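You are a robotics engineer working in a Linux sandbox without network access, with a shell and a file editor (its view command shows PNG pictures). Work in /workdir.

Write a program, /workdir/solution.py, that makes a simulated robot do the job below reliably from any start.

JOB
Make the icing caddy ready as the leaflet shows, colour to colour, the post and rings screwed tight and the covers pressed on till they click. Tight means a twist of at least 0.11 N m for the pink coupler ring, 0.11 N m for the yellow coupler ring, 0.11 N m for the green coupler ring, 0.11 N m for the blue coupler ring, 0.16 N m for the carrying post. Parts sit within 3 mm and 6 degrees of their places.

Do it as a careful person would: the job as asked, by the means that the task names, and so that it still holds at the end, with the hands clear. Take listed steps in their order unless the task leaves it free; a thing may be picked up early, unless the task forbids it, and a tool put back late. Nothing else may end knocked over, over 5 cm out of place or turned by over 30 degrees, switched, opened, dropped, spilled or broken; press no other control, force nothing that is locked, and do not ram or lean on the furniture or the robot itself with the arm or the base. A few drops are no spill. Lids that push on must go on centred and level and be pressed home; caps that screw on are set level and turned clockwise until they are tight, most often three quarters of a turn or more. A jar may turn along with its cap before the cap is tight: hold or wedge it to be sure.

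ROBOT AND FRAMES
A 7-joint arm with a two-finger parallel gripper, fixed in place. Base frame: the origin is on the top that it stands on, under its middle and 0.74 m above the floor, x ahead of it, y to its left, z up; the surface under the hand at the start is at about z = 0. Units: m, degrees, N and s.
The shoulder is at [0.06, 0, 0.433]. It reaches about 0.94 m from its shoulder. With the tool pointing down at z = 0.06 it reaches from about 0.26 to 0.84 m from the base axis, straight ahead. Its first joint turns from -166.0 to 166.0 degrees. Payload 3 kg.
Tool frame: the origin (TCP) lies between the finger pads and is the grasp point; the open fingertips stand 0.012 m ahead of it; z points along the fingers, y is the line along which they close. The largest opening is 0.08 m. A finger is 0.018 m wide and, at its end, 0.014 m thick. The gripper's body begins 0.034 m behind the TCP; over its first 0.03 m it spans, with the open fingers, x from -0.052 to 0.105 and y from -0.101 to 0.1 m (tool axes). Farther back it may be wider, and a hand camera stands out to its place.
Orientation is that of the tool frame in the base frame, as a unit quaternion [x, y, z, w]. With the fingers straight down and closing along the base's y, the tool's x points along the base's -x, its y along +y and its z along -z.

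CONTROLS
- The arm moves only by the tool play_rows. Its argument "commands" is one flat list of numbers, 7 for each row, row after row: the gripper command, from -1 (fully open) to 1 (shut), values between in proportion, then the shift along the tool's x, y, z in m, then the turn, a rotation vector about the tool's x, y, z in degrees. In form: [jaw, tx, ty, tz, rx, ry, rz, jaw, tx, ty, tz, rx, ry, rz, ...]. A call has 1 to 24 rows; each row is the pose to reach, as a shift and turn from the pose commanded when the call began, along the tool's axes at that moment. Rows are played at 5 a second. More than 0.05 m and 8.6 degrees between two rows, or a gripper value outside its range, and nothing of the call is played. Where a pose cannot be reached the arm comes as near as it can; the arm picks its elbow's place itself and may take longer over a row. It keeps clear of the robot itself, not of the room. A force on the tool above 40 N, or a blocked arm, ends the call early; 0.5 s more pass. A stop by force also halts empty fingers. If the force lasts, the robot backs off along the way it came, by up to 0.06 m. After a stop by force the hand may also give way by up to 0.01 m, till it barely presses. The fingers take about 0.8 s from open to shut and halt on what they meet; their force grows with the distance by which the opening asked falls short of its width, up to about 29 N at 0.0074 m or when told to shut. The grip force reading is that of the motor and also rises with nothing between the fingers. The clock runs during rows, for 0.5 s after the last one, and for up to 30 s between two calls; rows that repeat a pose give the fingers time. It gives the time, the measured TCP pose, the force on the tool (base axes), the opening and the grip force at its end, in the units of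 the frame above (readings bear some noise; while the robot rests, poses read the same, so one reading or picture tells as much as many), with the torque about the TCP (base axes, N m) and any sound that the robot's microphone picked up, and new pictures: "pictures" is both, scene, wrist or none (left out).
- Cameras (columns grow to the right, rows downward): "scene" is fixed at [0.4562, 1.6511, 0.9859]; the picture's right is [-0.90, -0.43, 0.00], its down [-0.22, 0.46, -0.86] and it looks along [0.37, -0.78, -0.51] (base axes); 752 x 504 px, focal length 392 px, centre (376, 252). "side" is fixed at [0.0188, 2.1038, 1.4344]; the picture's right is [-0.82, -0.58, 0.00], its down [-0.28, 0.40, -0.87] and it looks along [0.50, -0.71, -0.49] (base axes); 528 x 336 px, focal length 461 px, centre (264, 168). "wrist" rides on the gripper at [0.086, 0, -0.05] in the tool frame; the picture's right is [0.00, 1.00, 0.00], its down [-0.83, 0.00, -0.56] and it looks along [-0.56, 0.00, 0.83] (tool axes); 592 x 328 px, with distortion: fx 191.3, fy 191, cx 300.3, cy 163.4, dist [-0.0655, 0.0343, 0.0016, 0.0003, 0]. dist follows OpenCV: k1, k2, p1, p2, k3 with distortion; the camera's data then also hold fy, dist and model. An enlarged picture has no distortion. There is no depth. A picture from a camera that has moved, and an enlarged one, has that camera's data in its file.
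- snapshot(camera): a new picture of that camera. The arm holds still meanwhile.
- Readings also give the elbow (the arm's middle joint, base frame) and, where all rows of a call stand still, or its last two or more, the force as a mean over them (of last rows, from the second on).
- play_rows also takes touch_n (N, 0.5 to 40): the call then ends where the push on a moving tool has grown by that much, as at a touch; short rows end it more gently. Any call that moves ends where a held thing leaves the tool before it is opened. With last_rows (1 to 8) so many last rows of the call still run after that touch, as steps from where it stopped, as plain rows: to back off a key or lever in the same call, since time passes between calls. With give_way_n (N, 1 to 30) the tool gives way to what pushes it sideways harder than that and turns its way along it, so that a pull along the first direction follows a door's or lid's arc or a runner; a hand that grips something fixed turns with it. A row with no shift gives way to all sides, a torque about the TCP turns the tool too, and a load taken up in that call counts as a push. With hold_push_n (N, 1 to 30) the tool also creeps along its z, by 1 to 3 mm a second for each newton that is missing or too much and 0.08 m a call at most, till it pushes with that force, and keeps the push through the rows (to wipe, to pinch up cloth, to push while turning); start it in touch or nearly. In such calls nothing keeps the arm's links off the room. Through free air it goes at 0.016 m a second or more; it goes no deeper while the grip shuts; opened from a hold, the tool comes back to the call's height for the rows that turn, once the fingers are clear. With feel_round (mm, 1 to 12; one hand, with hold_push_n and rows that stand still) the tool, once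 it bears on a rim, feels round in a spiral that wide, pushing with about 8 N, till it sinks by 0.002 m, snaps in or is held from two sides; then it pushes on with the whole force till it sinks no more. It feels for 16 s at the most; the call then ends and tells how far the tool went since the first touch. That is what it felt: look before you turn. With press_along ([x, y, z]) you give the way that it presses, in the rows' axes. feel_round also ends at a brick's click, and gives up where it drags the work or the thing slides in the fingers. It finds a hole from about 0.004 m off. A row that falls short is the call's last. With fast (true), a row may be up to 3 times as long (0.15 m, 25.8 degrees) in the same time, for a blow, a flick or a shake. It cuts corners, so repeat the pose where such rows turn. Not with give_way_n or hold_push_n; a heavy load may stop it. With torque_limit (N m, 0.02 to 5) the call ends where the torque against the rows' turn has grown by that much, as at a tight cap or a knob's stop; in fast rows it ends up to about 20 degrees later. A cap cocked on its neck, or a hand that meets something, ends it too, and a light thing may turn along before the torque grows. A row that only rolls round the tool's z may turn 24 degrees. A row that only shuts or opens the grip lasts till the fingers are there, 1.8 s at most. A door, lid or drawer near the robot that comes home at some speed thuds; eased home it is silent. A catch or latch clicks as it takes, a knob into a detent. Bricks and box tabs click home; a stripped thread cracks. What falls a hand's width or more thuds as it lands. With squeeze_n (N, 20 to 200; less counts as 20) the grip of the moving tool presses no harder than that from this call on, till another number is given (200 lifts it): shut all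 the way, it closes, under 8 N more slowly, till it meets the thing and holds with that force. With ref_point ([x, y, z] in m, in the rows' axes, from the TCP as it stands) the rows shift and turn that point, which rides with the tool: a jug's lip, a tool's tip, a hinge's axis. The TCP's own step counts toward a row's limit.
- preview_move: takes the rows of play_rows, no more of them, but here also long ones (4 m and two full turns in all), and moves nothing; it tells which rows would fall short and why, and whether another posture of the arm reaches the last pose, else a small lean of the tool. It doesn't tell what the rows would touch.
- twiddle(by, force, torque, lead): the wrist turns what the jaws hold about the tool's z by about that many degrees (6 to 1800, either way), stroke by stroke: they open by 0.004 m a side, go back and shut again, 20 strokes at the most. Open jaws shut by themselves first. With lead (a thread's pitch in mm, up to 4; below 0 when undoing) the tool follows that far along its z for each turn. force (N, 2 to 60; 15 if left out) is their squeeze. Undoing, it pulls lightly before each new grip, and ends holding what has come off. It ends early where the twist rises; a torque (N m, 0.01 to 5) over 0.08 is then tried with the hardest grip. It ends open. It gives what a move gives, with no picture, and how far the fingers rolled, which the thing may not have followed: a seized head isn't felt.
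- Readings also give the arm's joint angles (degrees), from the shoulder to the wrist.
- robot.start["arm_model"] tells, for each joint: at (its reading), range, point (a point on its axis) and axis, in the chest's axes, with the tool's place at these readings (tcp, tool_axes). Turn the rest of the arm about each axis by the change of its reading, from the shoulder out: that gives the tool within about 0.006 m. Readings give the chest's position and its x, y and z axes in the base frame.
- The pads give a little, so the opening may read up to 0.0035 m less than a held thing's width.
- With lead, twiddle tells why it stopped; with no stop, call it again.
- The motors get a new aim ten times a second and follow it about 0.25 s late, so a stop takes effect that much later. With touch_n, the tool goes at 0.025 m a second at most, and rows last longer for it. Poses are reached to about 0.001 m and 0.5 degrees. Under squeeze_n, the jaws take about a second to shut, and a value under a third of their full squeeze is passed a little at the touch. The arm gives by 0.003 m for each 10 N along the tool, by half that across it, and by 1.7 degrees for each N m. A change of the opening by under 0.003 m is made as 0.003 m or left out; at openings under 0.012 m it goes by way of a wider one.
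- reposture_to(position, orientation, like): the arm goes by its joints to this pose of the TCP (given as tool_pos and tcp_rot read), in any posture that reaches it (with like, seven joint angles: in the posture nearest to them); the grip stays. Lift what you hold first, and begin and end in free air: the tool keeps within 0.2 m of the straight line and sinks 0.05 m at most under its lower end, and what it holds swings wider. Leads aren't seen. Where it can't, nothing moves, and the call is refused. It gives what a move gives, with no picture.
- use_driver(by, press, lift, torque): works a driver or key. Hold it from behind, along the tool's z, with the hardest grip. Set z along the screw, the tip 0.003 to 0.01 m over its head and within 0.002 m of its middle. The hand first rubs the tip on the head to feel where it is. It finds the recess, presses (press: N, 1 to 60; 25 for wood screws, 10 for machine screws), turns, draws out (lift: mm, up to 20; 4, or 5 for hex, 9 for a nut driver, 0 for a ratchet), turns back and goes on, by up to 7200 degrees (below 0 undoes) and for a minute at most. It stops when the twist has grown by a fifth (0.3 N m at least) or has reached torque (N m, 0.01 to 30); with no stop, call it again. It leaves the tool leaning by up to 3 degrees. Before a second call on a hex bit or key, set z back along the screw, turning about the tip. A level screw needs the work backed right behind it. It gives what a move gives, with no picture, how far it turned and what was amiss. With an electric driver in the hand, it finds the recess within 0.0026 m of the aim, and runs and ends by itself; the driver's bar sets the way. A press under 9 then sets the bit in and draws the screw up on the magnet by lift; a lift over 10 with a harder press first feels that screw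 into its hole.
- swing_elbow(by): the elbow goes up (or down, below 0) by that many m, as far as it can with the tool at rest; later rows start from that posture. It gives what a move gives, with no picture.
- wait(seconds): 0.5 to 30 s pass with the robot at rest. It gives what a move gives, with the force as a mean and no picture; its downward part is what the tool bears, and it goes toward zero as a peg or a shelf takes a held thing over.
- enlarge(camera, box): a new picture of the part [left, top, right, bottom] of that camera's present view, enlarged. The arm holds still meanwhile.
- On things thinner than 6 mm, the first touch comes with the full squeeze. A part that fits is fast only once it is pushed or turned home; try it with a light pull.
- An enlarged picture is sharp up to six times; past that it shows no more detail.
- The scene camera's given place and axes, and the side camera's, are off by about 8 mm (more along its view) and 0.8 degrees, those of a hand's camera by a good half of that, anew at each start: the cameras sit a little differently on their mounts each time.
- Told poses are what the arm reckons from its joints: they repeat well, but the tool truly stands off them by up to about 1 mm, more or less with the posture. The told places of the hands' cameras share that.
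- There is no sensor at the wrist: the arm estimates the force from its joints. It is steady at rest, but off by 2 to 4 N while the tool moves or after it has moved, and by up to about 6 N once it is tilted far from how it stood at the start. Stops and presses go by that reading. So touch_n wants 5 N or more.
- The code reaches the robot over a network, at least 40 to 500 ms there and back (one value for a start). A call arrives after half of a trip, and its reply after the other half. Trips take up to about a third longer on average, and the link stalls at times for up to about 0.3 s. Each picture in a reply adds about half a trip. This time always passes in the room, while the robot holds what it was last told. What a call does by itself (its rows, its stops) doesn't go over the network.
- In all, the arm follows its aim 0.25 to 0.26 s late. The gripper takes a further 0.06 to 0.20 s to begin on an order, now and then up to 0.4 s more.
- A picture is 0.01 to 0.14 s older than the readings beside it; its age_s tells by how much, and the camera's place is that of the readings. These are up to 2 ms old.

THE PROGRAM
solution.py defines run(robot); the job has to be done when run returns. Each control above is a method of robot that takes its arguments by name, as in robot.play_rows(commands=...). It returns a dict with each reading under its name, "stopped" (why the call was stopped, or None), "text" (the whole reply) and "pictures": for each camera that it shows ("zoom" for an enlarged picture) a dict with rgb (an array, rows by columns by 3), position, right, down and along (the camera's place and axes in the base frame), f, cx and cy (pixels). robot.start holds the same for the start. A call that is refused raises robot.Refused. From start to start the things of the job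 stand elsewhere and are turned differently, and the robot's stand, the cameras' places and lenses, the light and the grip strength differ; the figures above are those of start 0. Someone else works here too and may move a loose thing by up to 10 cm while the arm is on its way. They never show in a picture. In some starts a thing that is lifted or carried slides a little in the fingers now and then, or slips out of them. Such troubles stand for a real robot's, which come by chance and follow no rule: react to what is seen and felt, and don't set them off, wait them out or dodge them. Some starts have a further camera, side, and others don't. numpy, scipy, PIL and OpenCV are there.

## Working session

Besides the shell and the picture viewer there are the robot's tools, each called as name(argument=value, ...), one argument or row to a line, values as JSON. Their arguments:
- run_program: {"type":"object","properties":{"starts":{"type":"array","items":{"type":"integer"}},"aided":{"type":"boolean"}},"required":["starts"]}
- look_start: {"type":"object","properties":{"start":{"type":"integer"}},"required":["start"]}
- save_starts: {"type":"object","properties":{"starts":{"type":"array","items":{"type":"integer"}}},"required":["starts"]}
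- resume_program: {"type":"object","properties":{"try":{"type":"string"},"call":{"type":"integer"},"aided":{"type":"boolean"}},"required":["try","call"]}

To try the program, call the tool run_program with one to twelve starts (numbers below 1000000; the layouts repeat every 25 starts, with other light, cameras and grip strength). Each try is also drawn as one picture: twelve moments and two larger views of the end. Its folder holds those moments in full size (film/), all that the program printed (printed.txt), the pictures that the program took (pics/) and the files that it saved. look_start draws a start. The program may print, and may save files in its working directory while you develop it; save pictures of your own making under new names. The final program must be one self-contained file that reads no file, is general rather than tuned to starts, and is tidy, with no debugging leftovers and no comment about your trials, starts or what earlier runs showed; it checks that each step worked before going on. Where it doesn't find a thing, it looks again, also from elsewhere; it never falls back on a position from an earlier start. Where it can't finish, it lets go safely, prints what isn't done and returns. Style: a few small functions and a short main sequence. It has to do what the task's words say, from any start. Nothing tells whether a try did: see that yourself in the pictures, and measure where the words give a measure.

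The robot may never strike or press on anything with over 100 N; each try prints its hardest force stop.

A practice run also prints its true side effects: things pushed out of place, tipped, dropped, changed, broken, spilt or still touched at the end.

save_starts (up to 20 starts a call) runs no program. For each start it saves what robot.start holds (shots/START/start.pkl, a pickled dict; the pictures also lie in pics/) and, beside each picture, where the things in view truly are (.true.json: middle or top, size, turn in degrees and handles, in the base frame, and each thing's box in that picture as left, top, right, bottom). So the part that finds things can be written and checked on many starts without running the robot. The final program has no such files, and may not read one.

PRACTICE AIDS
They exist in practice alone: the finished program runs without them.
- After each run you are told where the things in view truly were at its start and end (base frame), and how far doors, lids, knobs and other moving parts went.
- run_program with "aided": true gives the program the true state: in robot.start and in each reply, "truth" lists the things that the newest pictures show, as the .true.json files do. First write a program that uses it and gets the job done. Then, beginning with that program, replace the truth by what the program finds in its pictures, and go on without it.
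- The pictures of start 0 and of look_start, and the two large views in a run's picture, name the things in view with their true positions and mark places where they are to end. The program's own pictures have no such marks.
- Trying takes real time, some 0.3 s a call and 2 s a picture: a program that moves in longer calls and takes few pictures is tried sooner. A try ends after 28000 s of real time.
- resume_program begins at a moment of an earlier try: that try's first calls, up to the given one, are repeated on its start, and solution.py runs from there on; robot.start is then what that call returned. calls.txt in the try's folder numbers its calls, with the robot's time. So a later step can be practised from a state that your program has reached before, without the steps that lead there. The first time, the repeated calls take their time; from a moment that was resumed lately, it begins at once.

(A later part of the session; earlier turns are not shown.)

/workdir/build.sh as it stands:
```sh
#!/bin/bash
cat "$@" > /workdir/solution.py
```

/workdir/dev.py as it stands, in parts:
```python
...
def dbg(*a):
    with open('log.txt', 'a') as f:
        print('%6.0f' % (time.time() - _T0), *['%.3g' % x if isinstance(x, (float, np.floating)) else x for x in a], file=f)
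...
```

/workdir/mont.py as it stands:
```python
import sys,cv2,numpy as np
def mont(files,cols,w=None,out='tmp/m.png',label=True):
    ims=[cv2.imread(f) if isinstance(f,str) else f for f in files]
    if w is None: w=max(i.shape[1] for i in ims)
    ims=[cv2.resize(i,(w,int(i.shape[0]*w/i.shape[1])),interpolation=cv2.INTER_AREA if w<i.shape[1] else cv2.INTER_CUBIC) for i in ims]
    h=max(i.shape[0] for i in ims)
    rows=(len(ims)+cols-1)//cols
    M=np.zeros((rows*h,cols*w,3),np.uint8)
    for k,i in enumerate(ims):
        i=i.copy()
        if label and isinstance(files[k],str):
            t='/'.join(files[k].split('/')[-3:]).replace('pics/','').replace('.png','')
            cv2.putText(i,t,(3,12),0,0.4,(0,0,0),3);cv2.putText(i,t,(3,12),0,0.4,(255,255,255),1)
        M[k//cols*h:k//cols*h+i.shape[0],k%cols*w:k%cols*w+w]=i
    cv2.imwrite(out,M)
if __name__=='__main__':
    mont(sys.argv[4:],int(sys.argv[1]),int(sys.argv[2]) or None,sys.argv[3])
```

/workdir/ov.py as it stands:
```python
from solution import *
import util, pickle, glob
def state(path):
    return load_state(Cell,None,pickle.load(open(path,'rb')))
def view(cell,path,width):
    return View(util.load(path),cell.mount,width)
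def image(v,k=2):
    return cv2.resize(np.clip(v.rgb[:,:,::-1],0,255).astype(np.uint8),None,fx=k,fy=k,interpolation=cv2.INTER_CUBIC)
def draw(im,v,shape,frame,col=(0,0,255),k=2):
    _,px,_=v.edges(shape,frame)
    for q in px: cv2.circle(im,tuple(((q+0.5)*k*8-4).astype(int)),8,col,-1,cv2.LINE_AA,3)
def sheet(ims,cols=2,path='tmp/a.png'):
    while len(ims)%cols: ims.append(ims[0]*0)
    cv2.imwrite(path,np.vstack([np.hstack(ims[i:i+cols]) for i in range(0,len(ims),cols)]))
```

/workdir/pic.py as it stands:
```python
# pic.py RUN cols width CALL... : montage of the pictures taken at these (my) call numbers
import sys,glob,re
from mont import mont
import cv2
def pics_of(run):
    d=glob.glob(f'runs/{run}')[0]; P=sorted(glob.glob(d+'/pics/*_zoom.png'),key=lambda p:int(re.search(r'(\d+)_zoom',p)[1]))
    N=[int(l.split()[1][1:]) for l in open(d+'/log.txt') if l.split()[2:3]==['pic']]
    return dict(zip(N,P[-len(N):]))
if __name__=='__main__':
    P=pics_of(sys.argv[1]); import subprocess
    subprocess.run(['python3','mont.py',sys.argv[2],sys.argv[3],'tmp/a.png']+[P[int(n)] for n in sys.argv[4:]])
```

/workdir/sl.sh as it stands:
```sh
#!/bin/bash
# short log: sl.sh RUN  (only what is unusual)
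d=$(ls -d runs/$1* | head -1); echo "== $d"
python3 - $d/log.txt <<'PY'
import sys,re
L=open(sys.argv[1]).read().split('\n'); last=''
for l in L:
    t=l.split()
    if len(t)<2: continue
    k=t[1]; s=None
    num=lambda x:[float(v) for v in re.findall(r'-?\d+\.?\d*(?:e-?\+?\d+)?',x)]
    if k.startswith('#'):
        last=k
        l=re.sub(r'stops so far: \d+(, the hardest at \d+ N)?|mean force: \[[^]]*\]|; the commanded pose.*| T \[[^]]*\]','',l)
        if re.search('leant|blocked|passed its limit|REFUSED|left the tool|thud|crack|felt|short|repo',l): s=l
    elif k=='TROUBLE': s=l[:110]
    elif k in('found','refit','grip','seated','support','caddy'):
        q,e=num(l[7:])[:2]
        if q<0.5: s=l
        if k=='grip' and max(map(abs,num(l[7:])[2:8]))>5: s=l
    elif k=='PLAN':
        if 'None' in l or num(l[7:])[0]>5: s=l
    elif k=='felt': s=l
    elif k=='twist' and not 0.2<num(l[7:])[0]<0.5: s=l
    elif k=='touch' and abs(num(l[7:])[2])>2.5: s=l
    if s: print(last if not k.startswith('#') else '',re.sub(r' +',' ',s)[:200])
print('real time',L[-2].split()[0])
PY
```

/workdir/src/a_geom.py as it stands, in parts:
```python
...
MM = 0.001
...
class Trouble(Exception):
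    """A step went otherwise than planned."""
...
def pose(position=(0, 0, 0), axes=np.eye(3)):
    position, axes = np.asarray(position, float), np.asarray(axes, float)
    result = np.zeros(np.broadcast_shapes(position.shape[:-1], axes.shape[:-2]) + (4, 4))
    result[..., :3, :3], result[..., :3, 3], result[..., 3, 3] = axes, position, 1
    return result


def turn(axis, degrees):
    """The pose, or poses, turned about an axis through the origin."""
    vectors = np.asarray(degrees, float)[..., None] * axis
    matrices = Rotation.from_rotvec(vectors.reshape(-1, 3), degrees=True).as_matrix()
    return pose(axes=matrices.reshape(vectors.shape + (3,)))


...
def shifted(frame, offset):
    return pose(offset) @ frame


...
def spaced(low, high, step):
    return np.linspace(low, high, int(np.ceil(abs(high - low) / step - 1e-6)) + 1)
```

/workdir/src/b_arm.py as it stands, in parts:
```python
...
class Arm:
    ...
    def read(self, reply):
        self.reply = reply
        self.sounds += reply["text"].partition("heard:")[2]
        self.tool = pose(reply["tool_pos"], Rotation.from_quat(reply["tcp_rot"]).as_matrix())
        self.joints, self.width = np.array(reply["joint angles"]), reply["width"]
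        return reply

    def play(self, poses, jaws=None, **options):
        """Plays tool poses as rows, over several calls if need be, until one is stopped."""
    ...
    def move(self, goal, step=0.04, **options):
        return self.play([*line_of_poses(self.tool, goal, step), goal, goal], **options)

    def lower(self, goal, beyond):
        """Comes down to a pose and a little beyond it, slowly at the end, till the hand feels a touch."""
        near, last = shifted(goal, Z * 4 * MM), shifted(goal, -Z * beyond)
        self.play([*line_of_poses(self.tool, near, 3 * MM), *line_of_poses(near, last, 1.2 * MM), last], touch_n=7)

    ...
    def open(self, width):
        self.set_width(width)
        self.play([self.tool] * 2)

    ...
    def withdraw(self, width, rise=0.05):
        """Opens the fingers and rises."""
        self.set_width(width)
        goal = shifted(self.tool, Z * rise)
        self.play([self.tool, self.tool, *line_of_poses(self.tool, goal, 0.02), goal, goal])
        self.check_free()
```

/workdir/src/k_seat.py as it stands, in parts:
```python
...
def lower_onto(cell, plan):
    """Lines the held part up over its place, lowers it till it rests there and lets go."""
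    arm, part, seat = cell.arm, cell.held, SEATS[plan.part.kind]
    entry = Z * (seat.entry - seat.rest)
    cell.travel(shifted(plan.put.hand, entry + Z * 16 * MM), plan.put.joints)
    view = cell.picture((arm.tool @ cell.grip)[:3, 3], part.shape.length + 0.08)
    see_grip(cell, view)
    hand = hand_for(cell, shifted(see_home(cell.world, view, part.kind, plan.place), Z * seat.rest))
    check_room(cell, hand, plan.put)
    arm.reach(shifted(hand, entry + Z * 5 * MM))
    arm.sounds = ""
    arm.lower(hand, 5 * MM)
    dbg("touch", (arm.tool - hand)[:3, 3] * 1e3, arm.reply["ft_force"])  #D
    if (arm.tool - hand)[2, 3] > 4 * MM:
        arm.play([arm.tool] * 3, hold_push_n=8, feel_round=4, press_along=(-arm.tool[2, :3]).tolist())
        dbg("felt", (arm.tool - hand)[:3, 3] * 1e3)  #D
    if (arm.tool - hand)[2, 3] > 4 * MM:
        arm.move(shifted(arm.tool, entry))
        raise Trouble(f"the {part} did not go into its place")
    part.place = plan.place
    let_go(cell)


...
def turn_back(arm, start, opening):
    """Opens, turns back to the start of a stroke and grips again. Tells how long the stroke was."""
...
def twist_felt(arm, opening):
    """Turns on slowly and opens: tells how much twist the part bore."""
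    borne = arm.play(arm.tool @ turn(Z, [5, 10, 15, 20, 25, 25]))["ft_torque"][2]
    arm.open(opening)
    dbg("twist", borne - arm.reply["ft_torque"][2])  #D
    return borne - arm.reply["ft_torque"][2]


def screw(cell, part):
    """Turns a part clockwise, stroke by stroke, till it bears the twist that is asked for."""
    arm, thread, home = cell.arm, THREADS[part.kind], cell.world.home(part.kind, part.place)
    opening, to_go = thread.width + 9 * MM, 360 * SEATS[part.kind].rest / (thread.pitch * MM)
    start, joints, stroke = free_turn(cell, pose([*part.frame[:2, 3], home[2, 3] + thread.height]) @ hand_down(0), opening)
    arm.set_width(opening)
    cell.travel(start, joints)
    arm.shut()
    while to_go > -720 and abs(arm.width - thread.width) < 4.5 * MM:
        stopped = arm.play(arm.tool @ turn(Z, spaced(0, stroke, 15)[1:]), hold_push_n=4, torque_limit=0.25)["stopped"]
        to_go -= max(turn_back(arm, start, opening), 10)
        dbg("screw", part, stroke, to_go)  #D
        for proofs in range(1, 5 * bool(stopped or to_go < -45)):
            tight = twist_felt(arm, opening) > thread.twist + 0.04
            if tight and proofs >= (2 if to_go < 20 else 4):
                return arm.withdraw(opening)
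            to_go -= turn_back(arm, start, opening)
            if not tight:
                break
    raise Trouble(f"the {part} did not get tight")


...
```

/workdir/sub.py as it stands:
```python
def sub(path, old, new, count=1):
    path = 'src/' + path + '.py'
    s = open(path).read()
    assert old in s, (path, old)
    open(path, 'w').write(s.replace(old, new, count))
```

```bash
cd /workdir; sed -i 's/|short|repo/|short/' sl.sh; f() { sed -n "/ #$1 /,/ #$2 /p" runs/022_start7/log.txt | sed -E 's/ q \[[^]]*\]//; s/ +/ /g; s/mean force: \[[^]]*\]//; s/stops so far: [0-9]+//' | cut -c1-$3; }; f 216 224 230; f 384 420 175
```

```text
 677 #216 play 15r j1.00 [ 80.2 -65.2 50.7] [ -0.8 -9.6 -63.8] -> t587.4 [675.8 100.9 166.1] F [0.3, 0.5, -1.8] T [-0.03, 0.23, -0.02] w19.0 
 679 #217 play 3r j1.00 [0.4 0.6 8.5] [0.1 0.1 0.3] -> t588.8 [674.6 100.2 157.5] F [1.2, 2.2, -0.9] T [-0.04, 0.32, 0.02] w19.0 
 680 #218 pic
 680 grip tip 0.698 17.3 [-0.54 -0.16 -0.95] [-0.35 -1.07 0. ]
 680 support pink bottle 0.792 53.3 [ 0.4 0.49 -0. ]
 682 #219 play 3r j1.00 [ 2. -1.2 10.2] [ 0.1 -1.1 -0. ] -> t590.5 [674.9 101.4 147.6] F [0.8, 2.0, -2.2] T [-0.15, 0.16, 0.07] w19.0 
 685 #220 play 13r j1.00 [ 3.5 0.2 19.6] [-0.3 -0.3 0.1] {'touch_n': 7} -> t592.5 [677. 101.6 138.9] F [0.1, 1.8, -0.1] T [-0.12, 0.22, 0.07] w19.0 stopped in row 7: the force on the tool changed by as much as was asked; the comma
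 685 touch [1.48 0.38 6.24] [0.1, 1.8, -0.1]
 738 #221 play 3r j1.00 [0. 0. 0.] [ 0. -0. 0.] {'hold_push_n': 8, 'feel_round': 4, 'press_along': [0.150966437444321, 0.00011010680359949121, 0.9885388827162348]} -> t610.2 [680.1 103.1 131.1] F [-4.9, -0.2, 7.4] T [-0.21, 0.04, 
 738 felt [ 4.58 1.88 -1.56]
 742 #222 play 7r j0.20 [ -7.6 0.3 -49.4] [-0. -0. 0.] -> t613.4 [679.6 104. 177.2] F [0.2, 2.2, -2.3] T [-0.27, 0.2, -0.05] w32.0 
 742 STATE 222
 743 #223 pic
 743 seated tip 0.762 39.8 [-0.37 -0.18 1.04] 1.14
 743 STATE 223
 744 options tip yellow 0.006 [np.float64(1.4)]
 744 PLAN tip yellow 1.39 0 0.0202 0.0322 [0.76 0.26 0.03] 0.000437
 747 #224 play 12r j0.20 [ 37.6 -172.9 27.4] [ -1.6 8.9 -22. ] -> t618.0 [756. 263. 144.4] F [0.0, 1.4, -2.9] T [-0.05, 0.08, -0.05] w32.0 
 1405 #384 play 9r j1.00 [-0.1 -0.4 -2.8] [ 0.6 -0. -82.5] -> t1015.2 [536.9 239.4 122.4] F [-1.8, 1.4, -2.9] T [-0.01, -0.01, -0.1] w33.8 
 1405 screw green ring 82.5 60.1
 1413 #385 play 6r j1.00 [-0. 0. 0.] [-0. -0. 82.5] {'hold_push_n': 4, 'torque_limit': 0.25} -> t1017.8 [536.8 238.8 121.7] F [0.3, 1.5, -2.0] T [-0.24, 0.09, -0.15] w34.1 sto
 1421 #386 play 8r j1.00 [-1. -0.1 -2.5] [ -0.4 -0.3 -62.5] -> t1021.4 [536.2 239.6 124.2] F [2.4, 1.6, -2.1] T [-0.21, 0.42, -0.07] w33.8 
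 1421 screw green ring 82.5 -2.47
 1427 #387 play 6r j1.00 [0. 0. 0.] [-0. -0. 25.] -> t1023.2 [536. 239.9 123.9] F [0.8, 2.2, -2.6] T [-0.17, 0.28, 0.15] w33.3 
 1430 #388 play 2r j-0.10 [0. 0. 0.] [ 0. -0. 0.] -> t1024.5 [536.2 239.7 124. ] F [2.2, 2.5, -2.5] T [-0.16, 0.26, -0.16] w44.3 
 1430 twist 0.31
 1435 #389 play 7r j1.00 [ 0.3 -0.2 -0.2] [ 0.1 0.1 -24.7] -> t1027.3 [536.7 239.8 124.7] F [0.6, 1.0, -2.0] T [0.06, 0.17, -0.04] w33.8 
 1441 #390 play 6r j1.00 [-0. 0. 0.] [ 0. -0. 25.] -> t1029.2 [536.4 239.5 124.6] F [0.7, 0.6, -1.0] T [0.08, 0.17, -0.13] w33.4 
 1443 #391 play 2r j-0.10 [ 0. 0. -0.] [ 0. -0. 0.] -> t1030.5 [536.4 239.5 124.6] F [0.4, 0.9, -1.0] T [0.08, 0.16, -0.24] w44.5 
 1443 twist 0.11
 1448 #392 play 7r j1.00 [ 0. -0.3 0.4] [ 0. 0.2 -24.8] -> t1033.2 [536.7 240. 123.7] F [1.2, 1.2, -0.9] T [-0.12, 0.36, -0.04] w33.6 
 1451 #393 play 6r j1.00 [0. 0. 0.] [-0. 0. 82.5] {'hold_push_n': 4, 'torque_limit': 0.25} -> t1034.1 [536.8 239.9 123.9] F [-0.1, 0.2, -1.7] T [0.07, 0.07, -0.13] w33.9 stopp
 1458 #394 play 6r j1.00 [-0.2 0.2 -0.3] [ 0.1 -0.1 -1.1] -> t1037.0 [536.8 239.8 123.8] F [0.5, 1.9, 0.0] T [-0.07, 0.1, -0.02] w33.8 
 1458 screw green ring 82.5 -61.9
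 1466 #395 play 6r j1.00 [0. 0. 0.] [ 0. 0. 25.] -> t1038.9 [536.9 239.2 123.7] F [-1.0, 1.8, -1.6] T [-0.18, 0.11, 0.09] w33.3 
 1468 #396 play 2r j-0.10 [-0. -0. -0.] [-0. 0. -0.] -> t1040.2 [536.4 239.9 123.6] F [-1.3, 2.8, -2.0] T [-0.23, 0.03, -0.09] w44.3 
 1468 twist 0.18
 1472 #397 play 7r j1.00 [ 0.2 0.1 -0.6] [ 0.1 -0. -24.9] -> t1042.7 [536.8 239.8 124.3] F [1.0, 0.1, -0.1] T [0.1, 0.2, 0.01] w33.8 
 1478 #398 play 6r j1.00 [-0. -0. 0.] [-0. 0. 25.] -> t1044.6 [536.3 239.7 124.2] F [2.1, 0.7, -3.7] T [-0.03, 0.28, 0.01] w33.4 
 1481 #399 play 2r j-0.10 [-0. -0. 0.] [0. 0. 0.] -> t1045.8 [536.3 239.7 124.2] F [2.4, 1.2, -3.6] T [-0.02, 0.28, -0.11] w44.5 
 1481 twist 0.12
 1485 #400 play 7r j1.00 [ 0.2 -0.2 -0. ] [ 0. 0.2 -24.9] -> t1048.7 [537. 239.8 124.6] F [0.0, 1.0, -1.1] T [0.01, 0.08, -0.15] w33.8 
 1488 #401 play 6r j1.00 [0. 0. 0.] [-0. -0. 82.5] {'hold_push_n': 4, 'torque_limit': 0.25} -> t1049.7 [537.3 239.7 124.4] F [2.6, 2.3, -1.4] T [-0.18, 0.16, -0.14] w34.2 stop
 1495 #402 play 6r j1.00 [-0.7 0.1 0.2] [-0.1 -0.3 -1.7] -> t1052.7 [535.8 239.9 124.3] F [-0.2, 0.6, -2.3] T [-0.03, 0.12, -0.06] w34.1 
 1495 screw green ring 82.5 -122
 1502 #403 play 6r j1.00 [0. 0. 0.] [ 0. -0. 25.] -> t1054.6 [536.5 239.4 124.1] F [0.5, 1.5, -2.1] T [-0.08, 0.23, 0.17] w33.4 
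 1504 #404 play 2r j-0.10 [0. 0. 0.] [ 0. 0. -0.] -> t1055.9 [536.5 239.4 124.1] F [1.2, 2.2, -1.7] T [-0.13, 0.28, -0.05] w44.5 
 1504 twist 0.22
 1509 #405 play 7r j1.00 [-0.1 -0.3 -0.1] [ 0. 0.1 -25. ] -> t1059.0 [536.3 240.3 124.7] F [-0.1, 3.2, -0.3] T [-0.21, 0.15, -0.03] w33.8 
 1515 #406 play 6r j1.00 [0. 0. 0.] [ 0. 0. 25.] -> t1060.8 [536.1 239.9 124.5] F [-0.4, 0.6, -1.7] T [0.01, 0.08, 0.11] w33.4 
 1517 #407 play 2r j-0.10 [0. 0. 0.] [ 0. -0. 0.] -> t1062.1 [536.2 239.9 124.5] F [0.0, 0.6, -1.7] T [0.02, 0.08, 0.01] w44.5 
 1517 twist 0.1
 1522 #408 play 7r j1.00 [ 0.4 -0.1 0.3] [ 0. 0.1 -24.7] -> t1065.2 [536.7 240.2 124.6] F [1.6, 1.3, -1.2] T [-0.07, 0.23, -0.06] w33.8 
 1525 #409 play 6r j1.00 [-0. -0. 0.] [-0. -0. 82.5] {'hold_push_n': 4, 'torque_limit': 0.25} -> t1066.1 [537.1 240. 124.3] F [1.0, 0.7, -1.5] T [-0.09, 0.06, -0.14] w34.2 sto
 1530 #410 play 6r j1.00 [-0.5 0.3 0.1] [ 0.2 -0. -0.9] -> t1068.6 [536.3 239.8 124.2] F [1.3, 0.3, -0.6] T [0.13, 0.3, 0.0] w34.2 
 1530 screw green ring 82.5 -181
 1537 #411 play 6r j1.00 [-0. 0. 0.] [-0. 0. 25.] -> t1070.5 [536.9 239.2 124.3] F [3.4, -1.7, -1.9] T [0.0, 0.18, 0.28] w33.3 
 1540 #412 play 2r j-0.10 [0. 0. 0.] [-0. -0. -0.] -> t1071.8 [536.3 240. 124.2] F [1.5, 0.5, -1.3] T [0.05, 0.24, -0.13] w44.3 
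 1540 twist 0.41
 1544 #413 play 7r j1.00 [ 0.4 0.1 -0. ] [ -0. -0.1 -25. ] -> t1074.7 [536.9 239.6 124.5] F [1.1, 0.2, -0.9] T [-0.03, 0.24, -0.02] w33.8 
 1550 #414 play 6r j1.00 [-0. 0. 0.] [ 0. -0. 25.] -> t1076.6 [536.3 239.8 124.3] F [2.1, 0.0, -1.0] T [-0.02, 0.34, 0.16] w33.4 
 1553 #415 play 2r j-0.10 [0. 0. 0.] [ 0. -0. 0.] -> t1077.9 [536.3 239.8 124.2] F [2.2, 0.2, -1.1] T [0.02, 0.33, 0.08] w44.5 
 1553 twist 0.08
 1558 #416 play 7r j1.00 [ 0.3 -0.1 -0. ] [ -0.1 0.2 -24.8] -> t1081.5 [536.7 240. 124.4] F [2.3, 0.3, -0.5] T [-0.08, 0.37, -0.07] w33.8 
 1561 #417 play 6r j1.00 [0. 0. 0.] [ 0. 0. 82.5] {'hold_push_n': 4, 'torque_limit': 0.25} -> t1082.4 [537.1 239.6 123.8] F [1.0, 0.3, -1.3] T [0.04, 0.01, -0.12] w34.1 stoppe
 1567 #418 play 6r j1.00 [-0.6 -0.1 -0.4] [-0. -0.1 -0.6] -> t1085.4 [536.1 239.9 124.6] F [1.1, 0.2, -1.2] T [0.09, 0.21, 0.03] w34.2 
 1567 screw green ring 82.5 -241
 1575 #419 play 6r j1.00 [0. 0. 0.] [ 0. 0. 25.] -> t1088.0 [535.9 239.8 124.5] F [2.1, -1.4, -1.7] T [0.16, 0.26, 0.25] w33.4 
 1578 #420 play 2r j-0.10 [ 0. -0. 0.] [-0. 0. -0.] -> t1090.0 [536. 239.8 124.7] F [0.2, 1.8, -1.3] T [-0.06, 0.07, -0.03] w44.5 
```

```bash
cd /workdir; cat > tmp/ed.py <<'EOF'
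from sub import sub
s=open('src/k_seat.py').read()
a=s.index('    while to_go > -720'); b=s.index('    raise Trouble(f"the {part} did not get tight")')
s=s[:a]+'''    resists, proofs = False, 0
    while to_go > -720 and abs(arm.width - thread.width) < 4.5 * MM:
        if resists:
            twist = twist_felt(arm, opening)
            resists = twist > 0.06
            proofs = (proofs + (twist > thread.twist + 0.04)) * (resists or to_go < -90)
            if proofs >= (2 if to_go < 20 else 4):
                return arm.withdraw(opening)
            to_go -= turn_back(arm, start, opening)
        else:
            stopped = arm.play(arm.tool @ turn(Z, spaced(0, stroke, 15)[1:]), hold_push_n=4, torque_limit=0.25)["stopped"]
            to_go -= max(turn_back(arm, start, opening), 10)
            resists = bool(stopped) or to_go < -45
            dbg("screw", part, stroke, to_go)  #D
'''+s[b:]
open('src/k_seat.py','w').write(s)
sub('k_seat','''    if (arm.tool - hand)[2, 3] > 4 * MM:
        arm.play([arm.tool] * 3''','''    if (arm.tool - hand)[2, 3] > 4 * MM:
        arm.move(shifted(hand, Z * ((arm.tool - hand)[2, 3] + 3 * MM)))
        arm.lower(hand, 5 * MM)
        dbg("felt again", (arm.tool - hand)[:3, 3] * 1e3)  #D
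    if (arm.tool - hand)[2, 3] > 4 * MM:
        arm.play([arm.tool] * 3''')
sub('k_seat','feel_round=4','feel_round=3')
EOF
python3 tmp/ed.py; ./build.sh src/[a-z]_*.py dev.py; python3 -c "import solution"
```

```text
(no output)
```

run_program(
  starts=[4,5],
)

```text
start 4: the program ran to its end; ended at 1377 s after 614 calls; force stops 0; side effects: none; picture: runs/023_start4/film.png
truly, at the start (base frame, m): pink icing bottle middle [0.503, 0.18, 0.065], turned -121.0 degrees; star piping tip middle [0.32, 0.323, 0.032], turned -128.0 degrees; yellow icing bottle middle [0.613, 0.382, 0.065], turned 142.0 degrees; star piping tip middle [0.737, 0.271, 0.032], turned -4.0 degrees; green icing bottle middle [0.671, -0.006, 0.022], turned -125.0 degrees; star piping tip middle [0.418, 0.613, 0.032], turned -74.0 degrees; blue icing bottle middle [0.684, 0.191, 0.065], turned -177.0 degrees; star piping tip middle [0.548, 0.53, 0.008], turned 124.0 degrees; pink coupler ring middle [0.249, 0.624, 0.023], turned -108.0 degrees; pink tip cover middle [0.368, 0.528, 0.028], turned -169.0 degrees; yellow coupler ring middle [0.321, 0.716, 0.023], turned 168.0 degrees; yellow tip cover middle [0.233, 0.406, 0.028], turned -157.0 degrees; green coupler ring middle [0.257, 0.766, 0.023], turned -70.0 degrees; green tip cover middle [0.21, 0.585, 0.028], turned 139.0 degrees; blue coupler ring middle [0.13, 0.705, 0.023], turned -145.0 degrees; blue tip cover middle [0.358, 0.289, 0.028], turned -135.0 degrees
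truly, at the end (base frame, m): pink icing bottle middle [0.462, 0.316, 0.075], turned -45.0 degrees; yellow icing bottle middle [0.405, 0.373, 0.075], turned 135.0 degrees; green icing bottle middle [0.323, 0.455, 0.075], turned -135.0 degrees; blue icing bottle middle [0.266, 0.512, 0.075], turned -45.0 degrees; pink coupler ring middle [0.462, 0.316, 0.113], turned -169.0 degrees; pink tip cover middle [0.462, 0.316, 0.139], turned -9.0 degrees; yellow coupler ring middle [0.405, 0.373, 0.113], turned -87.0 degrees; yellow tip cover middle [0.405, 0.373, 0.139], turned 11.0 degrees; green coupler ring middle [0.323, 0.455, 0.113], turned 127.0 degrees; green tip cover middle [0.323, 0.455, 0.139], turned 33.0 degrees; blue coupler ring middle [0.266, 0.512, 0.113], turned -5.0 degrees; blue tip cover middle [0.266, 0.512, 0.139], turned 62.0 degrees; carrying post middle [0.363, 0.414, 0.11], turned -20.0 degrees; icing caddy middle [0.368, 0.418, 0.038], turned 135.0 degrees; icing caddy leaflet middle [0.154, 0.236, 0.133], turned 125.0 degrees; icing work board middle [0.389, 0.439, 0.013], turned 135.0 degrees
The caddy is ready.

start 5: the program ran to its end; ended at 1279 s after 489 calls; force stops 0; side effects: none; picture: runs/023_start5/film.png
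truly, at the start (base frame, m): pink icing bottle middle [0.492, -0.556, 0.065], turned 29.0 degrees; star piping tip middle [0.457, -0.35, 0.032], turned -21.0 degrees; yellow icing bottle middle [0.718, -0.313, 0.065], turned 56.0 degrees; star piping tip middle [0.48, -0.165, 0.032], turned -108.0 degrees; green icing bottle middle [0.355, -0.456, 0.022], turned 146.0 degrees; star piping tip middle [0.469, -0.238, 0.032], turned -56.0 degrees; blue icing bottle middle [0.697, -0.393, 0.065], turned -71.0 degrees; star piping tip middle [0.634, -0.083, 0.032], turned 32.0 degrees; pink coupler ring middle [0.425, 0.098, 0.017], turned 161.0 degrees; pink tip cover middle [0.635, 0.086, 0.028], turned -177.0 degrees; yellow coupler ring middle [0.567, 0.11, 0.023], turned -67.0 degrees; yellow tip cover middle [0.774, -0.112, 0.014], turned -24.0 degrees; green coupler ring middle [0.734, 0.011, 0.023], turned 69.0 degrees; green tip cover middle [0.45, -0.023, 0.028], turned 134.0 degrees; blue coupler ring middle [0.641, 0.191, 0.023], turned 140.0 degrees; blue tip cover middle [0.781, 0.174, 0.014], turned -39.0 degrees
truly, at the end (base frame, m): pink icing bottle middle [0.548, -0.304, 0.075], turned 90.0 degrees; yellow icing bottle middle [0.548, -0.223, 0.075], turned -91.0 degrees; green icing bottle middle [0.548, -0.107, 0.075], turned 88.0 degrees; blue icing bottle middle [0.549, -0.027, 0.075], turned 0.0 degrees; pink coupler ring middle [0.548, -0.304, 0.113], turned 75.0 degrees; pink tip cover middle [0.548, -0.304, 0.139], turned -62.0 degrees; yellow coupler ring middle [0.548, -0.223, 0.113], turned -50.0 degrees; yellow tip cover middle [0.548, -0.223, 0.139], turned -150.0 degrees; green coupler ring middle [0.548, -0.107, 0.113], turned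 -98.0 degrees; green tip cover middle [0.548, -0.107, 0.139], turned 148.0 degrees; blue coupler ring middle [0.549, -0.027, 0.113], turned 153.0 degrees; blue tip cover middle [0.549, -0.027, 0.139], turned -160.0 degrees; carrying post middle [0.548, -0.165, 0.11], turned -80.0 degrees; icing caddy middle [0.554, -0.165, 0.038], turned 90.0 degrees; icing caddy leaflet middle [0.27, -0.135, 0.133], turned 93.0 degrees; icing work board middle [0.585, -0.165, 0.013], turned 90.0 degrees
The caddy is ready.
```

```bash
cd /workdir; rm -rf tmp/src_v4; cp -r src tmp/src_v4; for s in 4 5; do ./sl.sh 023_start$s | grep -v "twist" | cut -c1-150 | head -30; done; grep -h twist runs/023*/log.txt | awk '{printf "%s ",$3}'
```

```text
== runs/023_start4
#40  103 PLAN yellow cover None 3.65 67.5 0.028 0.04 [0.23 0.41 0.03] 90
#44  134 PLAN yellow cover None 4.1 -112 0.028 0.04 [0.23 0.41 0.03] 90
#56  172 PLAN blue cover None 2.28 -90 0.028 0.04 [0.36 0.29 0.03] 90
#59  185 PLAN blue cover None 2.28 -90 0.028 0.04 [0.35 0.29 0.03] 89.1
#73  222 PLAN pink cover None 4.02 90 0.039 0.043 [0.37 0.53 0.03] 90
#76  236 PLAN pink cover None 7.58 -90 0.056 0.06 [0.36 0.53 0.03] 90
#94  286 PLAN post None 6.67 -105 0.032 0.044 [0.62 0.26 0.03] 88.3
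#106  322 grip post 0.656 18.2 [ 0.65 -0.2 -5.2 ] [-6.01 -0.01 -0.35]
#122  368 touch [0.75 0.09 9.29] [-1.2, 0.1, -1.6]
#124  375 felt again [ 0.05 -0.01 -0.11]
#224  760 PLAN tip None 3.54 -112 0.0202 0.0322 [0.55 0.53 0.01] 107
#237  789 PLAN tip None 7.03 -75 0.0202 0.0322 [0.59 0.22 0.02] 107
#247  816 grip tip 0.664 16.1 [-0.33 -0.61 -6.1 ] [-2.37 0.14 -0.06]
#306  962 touch [0.09 0.42 6.47] [-0.9, -2.1, 0.2]
#308  969 felt again [ 0.19 -0.28 -0.93]
#492  1772 PLAN pink cover None 3.65 -90 0.028 0.04 [0.34 0.62 0.03] 90
#495  1779 PLAN pink cover None 2.99 -90 0.028 0.04 [0.34 0.62 0.03] 90
#593  2026 touch [-0.57 0.36 4.1 ] [-1.3, 0.4, 1.3]
#595  2036 felt again [-0.57 0.06 4.2 ]
#596  2089 felt [-1.87 0.66 0.3 ]
real time 2118
== runs/023_start5
#40  130 PLAN post None 7.36 97.5 0.012 0.024 [ 0.65 -0.57 0.03] 88.3
#93  417 PLAN green bottle green 11.4 -60 0.025 0.037 [ 0.36 -0.45 0.02] 90
#131  541 touch [ 0.35 0.61 -2.76] [0.8, 1.2, 2.3]
#358  1543 PLAN green cover None 5.22 -90 0.028 0.04 [ 0.45 -0.02 0.03] 90
#360  1549 PLAN green cover None 4.18 -82.5 0.028 0.04 [ 0.45 -0.02 0.03] 89.4
#374  1587 PLAN yellow cover yellow 5.88 52.5 0.028 0.04 [ 0.77 -0.11 0.01] 90
#376  1592 PLAN yellow cover yellow 5.88 52.5 0.028 0.04 [ 0.77 -0.11 0.01] 90
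#403  1672 PLAN pink cover pink 6.87 60 0.028 0.04 [0.63 0.09 0.03] 90
#452  1813 PLAN blue cover None 2.28 97.5 0.028 0.04 [0.78 0.17 0.01] 90
real time 1914
-0.08 0.11 0.03 0.07 0 0.04 0.35 0.44 0.63 0.58 0.02 0.22 0.33 -0.03 0.03 0 0.38 0.36 0.02 0.33 0.27 0.2 0.26 0.36 0.32 0.17 0.39 0.46 0.18 0.28 0.41 0.28 
```

run_program(
  starts=[6,1,3],
)

```text
start 6: the program ran to its end; ended at 298 s after 110 calls; force stops 0; side effects: none; picture: runs/024_start6/film.png
truly, at the start (base frame, m): pink icing bottle middle [0.712, 0.58, 0.065], turned 28.0 degrees; star piping tip middle [0.2, 0.683, 0.032], turned 121.0 degrees; yellow icing bottle middle [0.776, 0.302, 0.022], turned -82.0 degrees; star piping tip middle [0.752, 0.492, 0.032], turned -102.0 degrees; green icing bottle middle [0.685, 0.393, 0.065], turned 0.0 degrees; star piping tip middle [0.124, 0.635, 0.032], turned 73.0 degrees; blue icing bottle middle [0.679, 0.483, 0.065], turned -132.0 degrees; star piping tip middle [0.424, 0.398, 0.032], turned -18.0 degrees; pink coupler ring middle [-0.008, 0.495, 0.023], turned -72.0 degrees; pink tip cover middle [0.003, 0.557, 0.028], turned 73.0 degrees; yellow coupler ring middle [0.009, 0.695, 0.017], turned 139.0 degrees; yellow tip cover middle [0.103, 0.582, 0.028], turned -107.0 degrees; green coupler ring middle [0.28, 0.658, 0.023], turned 164.0 degrees; green tip cover middle [0.292, 0.431, 0.028], turned -44.0 degrees; blue coupler ring middle [0.094, 0.467, 0.023], turned -86.0 degrees; blue tip cover middle [0.38, 0.667, 0.028], turned -66.0 degrees
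truly, at the end (base frame, m): pink icing bottle middle [0.712, 0.58, 0.065], turned 28.0 degrees; star piping tip middle [0.2, 0.683, 0.032], turned 121.0 degrees; yellow icing bottle middle [0.776, 0.302, 0.022], turned -82.0 degrees; star piping tip middle [0.752, 0.492, 0.032], turned -102.0 degrees; green icing bottle middle [-0.145, 0.656, 0.051], turned -59.0 degrees; star piping tip middle [0.124, 0.635, 0.032], turned 73.0 degrees; blue icing bottle middle [0.679, 0.483, 0.065], turned -132.0 degrees; star piping tip middle [0.424, 0.398, 0.032], turned -18.0 degrees; pink coupler ring middle [-0.008, 0.495, 0.023], turned -72.0 degrees; pink tip cover middle [0.009, 0.558, 0.028], turned 12.0 degrees; yellow coupler ring middle [0.009, 0.695, 0.017], turned 139.0 degrees; yellow tip cover middle [0.103, 0.576, 0.028], turned -86.0 degrees; green coupler ring middle [0.28, 0.658, 0.023], turned 164.0 degrees; green tip cover middle [-0.146, 0.549, 0.014], turned -95.0 degrees; blue coupler ring middle [0.094, 0.467, 0.023], turned -86.0 degrees; blue tip cover middle [0.376, 0.662, 0.028], turned -125.0 degrees
Trouble: things lie otherwise than was planned for
Trouble: the post is not in its place
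Not done: post (middle), bottle (pink), bottle (yellow), bottle (green), bottle (blue), tip (pink), tip (yellow), tip (green), tip (blue), ring (pink), ring (yellow), ring (green), ring (blue), cover (pink), cover (yellow), cover (green), cover (blue)

start 1: the program ran to its end; ended at 2122 s after 1003 calls; force stops 0; side effects: none; picture: runs/024_start1/film.png
truly, at the start (base frame, m): pink icing bottle middle [0.673, 0.025, 0.065], turned 161.0 degrees; star piping tip middle [0.618, 0.49, 0.008], turned 137.0 degrees; yellow icing bottle middle [0.846, -0.031, 0.065], turned 139.0 degrees; star piping tip middle [0.514, 0.457, 0.032], turned -117.0 degrees; green icing bottle middle [0.735, 0.11, 0.065], turned -176.0 degrees; star piping tip middle [0.73, 0.194, 0.032], turned 166.0 degrees; blue icing bottle middle [0.569, 0.091, 0.065], turned 50.0 degrees; star piping tip middle [0.503, 0.52, 0.032], turned -174.0 degrees; pink coupler ring middle [0.405, 0.271, 0.023], turned -128.0 degrees; pink tip cover middle [0.452, 0.192, 0.028], turned 128.0 degrees; yellow coupler ring middle [0.387, 0.44, 0.023], turned 105.0 degrees; yellow tip cover middle [0.43, 0.476, 0.028], turned -46.0 degrees; green coupler ring middle [0.572, 0.371, 0.023], turned -132.0 degrees; green tip cover middle [0.423, 0.597, 0.028], turned -77.0 degrees; blue coupler ring middle [0.303, 0.486, 0.023], turned 3.0 degrees; blue tip cover middle [0.218, 0.457, 0.028], turned 144.0 degrees
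truly, at the end (base frame, m): pink icing bottle middle [0.638, 0.139, 0.075], turned -135.0 degrees; yellow icing bottle middle [0.581, 0.196, 0.075], turned -47.0 degrees; green icing bottle middle [0.498, 0.278, 0.075], turned 135.0 degrees; blue icing bottle middle [0.444, 0.335, 0.075], turned 135.0 degrees; pink coupler ring middle [0.638, 0.139, 0.113], turned 151.0 degrees; pink tip cover middle [0.638, 0.139, 0.139], turned -99.0 degrees; yellow coupler ring middle [0.581, 0.196, 0.113], turned -42.0 degrees; yellow tip cover middle [0.581, 0.196, 0.139], turned 42.0 degrees; green coupler ring middle [0.498, 0.278, 0.113], turned -162.0 degrees; green tip cover middle [0.498, 0.278, 0.139], turned -169.0 degrees; blue coupler ring middle [0.444, 0.335, 0.113], turned 122.0 degrees; blue tip cover middle [0.444, 0.335, 0.139], turned 17.0 degrees; carrying post middle [0.54, 0.237, 0.11], turned -23.0 degrees; icing caddy middle [0.544, 0.241, 0.038], turned 135.0 degrees; icing caddy leaflet middle [0.347, 0.053, 0.133], turned 129.0 degrees; icing work board middle [0.566, 0.262, 0.013], turned 135.0 degrees
Trouble: the arm was stopped on its way (stopped in row 11: the held thing left the tool; the commanded pose is now the measured one)
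Trouble: the arm was stopped on its way (stopped in row 15: the held thing left the tool; the commanded pose is now the measured one)
Trouble: the arm was stopped on its way (stopped in row 21: the held thing left the tool; the commanded pose is now the measured one)
Trouble: the arm was stopped on its way (stopped in row 9: the held thing left the tool; the commanded pose is now the measured one)
Trouble: the yellow ring did not get tight
Trouble: the yellow ring did not get tight
The caddy is ready.

start 3: the program ran to its end; ended at 1288 s after 547 calls; force stops 0; side effects: none; picture: runs/024_start3/film.png
truly, at the start (base frame, m): pink icing bottle middle [0.629, 0.088, 0.065], turned 106.0 degrees; star piping tip middle [0.571, 0.225, 0.032], turned -132.0 degrees; yellow icing bottle middle [0.469, 0.177, 0.065], turned -25.0 degrees; star piping tip middle [0.527, 0.361, 0.032], turned -34.0 degrees; green icing bottle middle [0.528, 0.126, 0.065], turned -127.0 degrees; star piping tip middle [0.514, 0.558, 0.008], turned -38.0 degrees; blue icing bottle middle [0.728, 0.23, 0.065], turned -90.0 degrees; star piping tip middle [0.368, 0.3, 0.032], turned -2.0 degrees; pink coupler ring middle [0.151, 0.606, 0.023], turned 60.0 degrees; pink tip cover middle [0.251, 0.762, 0.028], turned 160.0 degrees; yellow coupler ring middle [0.18, 0.665, 0.023], turned -30.0 degrees; yellow tip cover middle [0.208, 0.733, 0.028], turned -33.0 degrees; green coupler ring middle [0.237, 0.402, 0.023], turned 175.0 degrees; green tip cover middle [0.484, 0.602, 0.014], turned 43.0 degrees; blue coupler ring middle [0.091, 0.511, 0.018], turned 124.0 degrees; blue tip cover middle [0.179, 0.444, 0.027], turned -96.0 degrees
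truly, at the end (base frame, m): pink icing bottle middle [0.462, 0.314, 0.075], turned -137.0 degrees; yellow icing bottle middle [0.406, 0.37, 0.075], turned -135.0 degrees; green icing bottle middle [0.324, 0.453, 0.075], turned 45.0 degrees; blue icing bottle middle [0.267, 0.509, 0.075], turned -47.0 degrees; pink coupler ring middle [0.462, 0.314, 0.113], turned -168.0 degrees; pink tip cover middle [0.462, 0.314, 0.139], turned 3.0 degrees; yellow coupler ring middle [0.406, 0.37, 0.113], turned 106.0 degrees; yellow tip cover middle [0.406, 0.37, 0.139], turned 0.0 degrees; green coupler ring middle [0.324, 0.453, 0.113], turned -51.0 degrees; green tip cover middle [0.324, 0.453, 0.139], turned 149.0 degrees; blue coupler ring middle [0.267, 0.509, 0.113], turned -151.0 degrees; blue tip cover middle [0.267, 0.509, 0.139], turned 43.0 degrees; carrying post middle [0.364, 0.411, 0.11], turned 24.0 degrees; icing caddy middle [0.369, 0.416, 0.038], turned 135.0 degrees; icing caddy leaflet middle [0.171, 0.223, 0.133], turned 137.0 degrees; icing work board middle [0.389, 0.438, 0.013], turned 135.0 degrees
Trouble: the tip is no longer where it was
Trouble: things lie otherwise than was planned for
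The caddy is ready.
```

```bash
cd /workdir; ./sl.sh 024_start6 | cut -c1-170 | head -30; cat > f.sh <<'EOF'
#!/bin/bash
# f.sh RUN from to width : log between two calls
sed -n "/ #$2 /,/ #$3 /p" runs/$1/log.txt | sed -E 's/ T \[[^]]*\]//; s/ +/ /g; s/mean force: \[[^]]*\]//; s/stops so far: [0-9]+//; s/; the commanded pose.*//' | cut -c1-${4:-170}
EOF
chmod +x f.sh; ./f.sh 024_start6 88 111 170 | tail -42
```

```text
== runs/024_start6
#40  131 PLAN green cover None 5.26 90 0.039 0.043 [0.29 0.43 0.03] 90
#42  159 PLAN green cover None 5.08 90 0.039 0.043 [0.29 0.43 0.03] 90
#45  168 TROUBLE things lie otherwise than was planned for
#52  186 PLAN green cover None 4 90 0.039 0.043 [0.29 0.43 0.03] 90
#68  241 PLAN green bottle None 1.17 0 0.025 0.037 [0.68 0.39 0.06] 0.00597
#93  324 grip post 0.51 2.87 [ -1.46 0.29 -12.96] [-0.11 3.1 0.01]
#95  330 touch [ 0.22 -0.01 -4.85] [0.4, 2.2, 0.0]
#97  333 seated post 0.319 -2.76 [-0.01 0.08 -0.11] 0.0818
#99  338 seated post 0.272 -15.7 [1.72 1.3 0.34] 1.98
#102  345 seated post 0.165 -29.9 [ 0.95 0.65 -0.77] 1.24
#102  345 TROUBLE the post is not in its place
#109  360 found post 0 0 [0.19 0.57 0.08] 0 0
real time 372
 308 #88 play 2r j1.00 [0. 0. 0.] [-0. 0. -0.] -> t242.2 [612.8 431.7 34.2] F [-0.5, -1.0, 1.0] w30.8 q [ 28 64 5 84 69 39 -129] 
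 315 #89 play 24r j1.00 [-172.7 201.8 -60.6] [-10.6 70. -66.3] -> t247.7 [399.1 476.6 197.1] F [0.8, 0.6, -0.6] w30.8 q [ 97 34 -38 121 -24 32 -80] 
 317 #90 play 6r j1.00 [-36.2 -10. -24.9] [ 13.7 13.4 -10.5] -> t249.6 [359.9 498.8 198. ] F [0.6, 1.9, 0.1] w30.8 q [116 41 -53 127 -45 17 -62] 
 321 #91 repo {} -> t252.3 [360.4 498.8 197.8] F [0.7, 0.4, 0.3] w31.1 q [ 65 27 1 123 -81 42 -45] 
 323 #92 play 3r j1.00 [-4.4 -0.1 3.9] [ 0.3 -0.2 0.1] -> t253.6 [359.6 498.7 192.2] F [0.2, 1.2, 1.1] w31.1 q [ 65 27 1 123 -82 41 -44] 
 323 #93 pic
 324 grip post 0.51 2.87 [ -1.46 0.29 -12.96] [-0.11 3.1 0.01]
 324 caddy 0.877 61.1 [0.15 0.41 0.19]
 326 #94 play 3r j1.00 [ 0.3 -0.2 -1.7] [-0. 3.3 -0. ] -> t255.5 [358.6 498.8 193.4] F [0.8, 1.9, 1.1] w31.1 q [ 67 28 0 123 -84 44 -41] 
 330 #95 play 13r j1.00 [-15.5 -0.1 13.8] [ 0.1 -0.3 0. ] {'touch_n': 7} -> t258.7 [358.8 498.9 172.8] F [0.4, 2.2, 0.0] w31.1 q [ 66 30 0 122 -86 43 -38] 
 330 touch [ 0.22 -0.01 -4.85] [0.4, 2.2, 0.0]
 333 #96 play 7r j-0.10 [ 37.1 -0.1 -33.5] [-0. 0. 0.] -> t261.0 [358.4 499.1 222.9] F [1.3, 0.7, 1.3] w44.1 q [ 66 24 1 124 -82 44 -45] 
 333 STATE 96
 333 #97 pic
 333 seated post 0.319 -2.76 [-0.01 0.08 -0.11] 0.0818
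 338 #98 play 21r j-0.10 [ 52.2 36.5 -38.7] [-31.1 -44.2 87.7] -> t266.5 [365.2 462.8 286.9] F [-0.9, -0.6, 0.7] w44.1 q [ 42 10 13 131 5 31 -38] 
 338 #99 pic
 338 seated post 0.272 -15.7 [1.72 1.3 0.34] 1.98
 343 #100 play 24r j-0.10 [-68.3 28.8 14. ] [ -15.9 17.5 -130.1] -> t272.8 [335.8 532.4 283.6] F [-0.5, 0.1, 1.1] w44.1 q [ 42 23 25 111 -25 55 -140] 
 345 #101 play 6r j-0.10 [ 5.1 -8.9 -1.4] [ -4.6 -0.5 -21.9] -> t274.6 [333.8 542.7 283.2] F [0.3, -0.3, 0.5] w44.1 q [ 42 26 27 107 -31 60 -157] 
 345 #102 pic
 345 seated post 0.165 -29.9 [ 0.95 0.65 -0.77] 1.24
 345 TROUBLE the post is not in its place
 345 STATE 102
 347 #103 play 7r j-0.10 [ -4.9 12.9 -48.1] [-0. 0. 0.] -> t277.1 [333.9 542.3 333.8] F [0.8, 1.0, 0.3] w44.1 q [ 41 22 29 105 -28 66 -160] 
 350 #104 play 15r j-0.10 [-82.7 -21.2 -20. ] [ 4.3 16.5 64.8] -> t281.0 [272.9 482.9 355.5] F [0.1, 0.1, 0.9] w44.1 q [ 45 0 26 133 -31 44 -88] 
 351 #105 pic
 353 #106 play 7r j-0.10 [ -27.3 -129.9 -10.7] [-0.2 -0.1 0. ] -> t283.6 [244.1 612.7 355.2] F [0.3, 1.2, 0.6] w44.1 q [ 56 20 25 107 -37 56 -80] 
 353 #107 pic
 355 #108 play 6r j-0.10 [74. 69.7 29.2] [-0.1 -0. -0.2] -> t286.1 [323.5 542.4 355.7] F [0.9, 1.5, 0.5] w44.1 q [ 47 12 22 118 -35 48 -89] 
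 356 #109 pic
 360 found post 0.503 6.3 [0.2 0.38 0.01] 88.3 0
 360 found post 0 0 [0.19 0.57 0.08] 0 0
 360 STATE 109
 372 #110 play 7r j-0.10 [ 18.7 0.1 -46.4] [0. 0. 0.] -> t297.8 [323.4 542.6 406. ] F [0.2, 0.3, 0.9] w44.1 q [ 46 8 23 116 -30 53 -93] 
```

```bash
cd /workdir; python3 pic.py 024_start6 3 500 85 93 97 99 102 105
```

```text
(no output)
```

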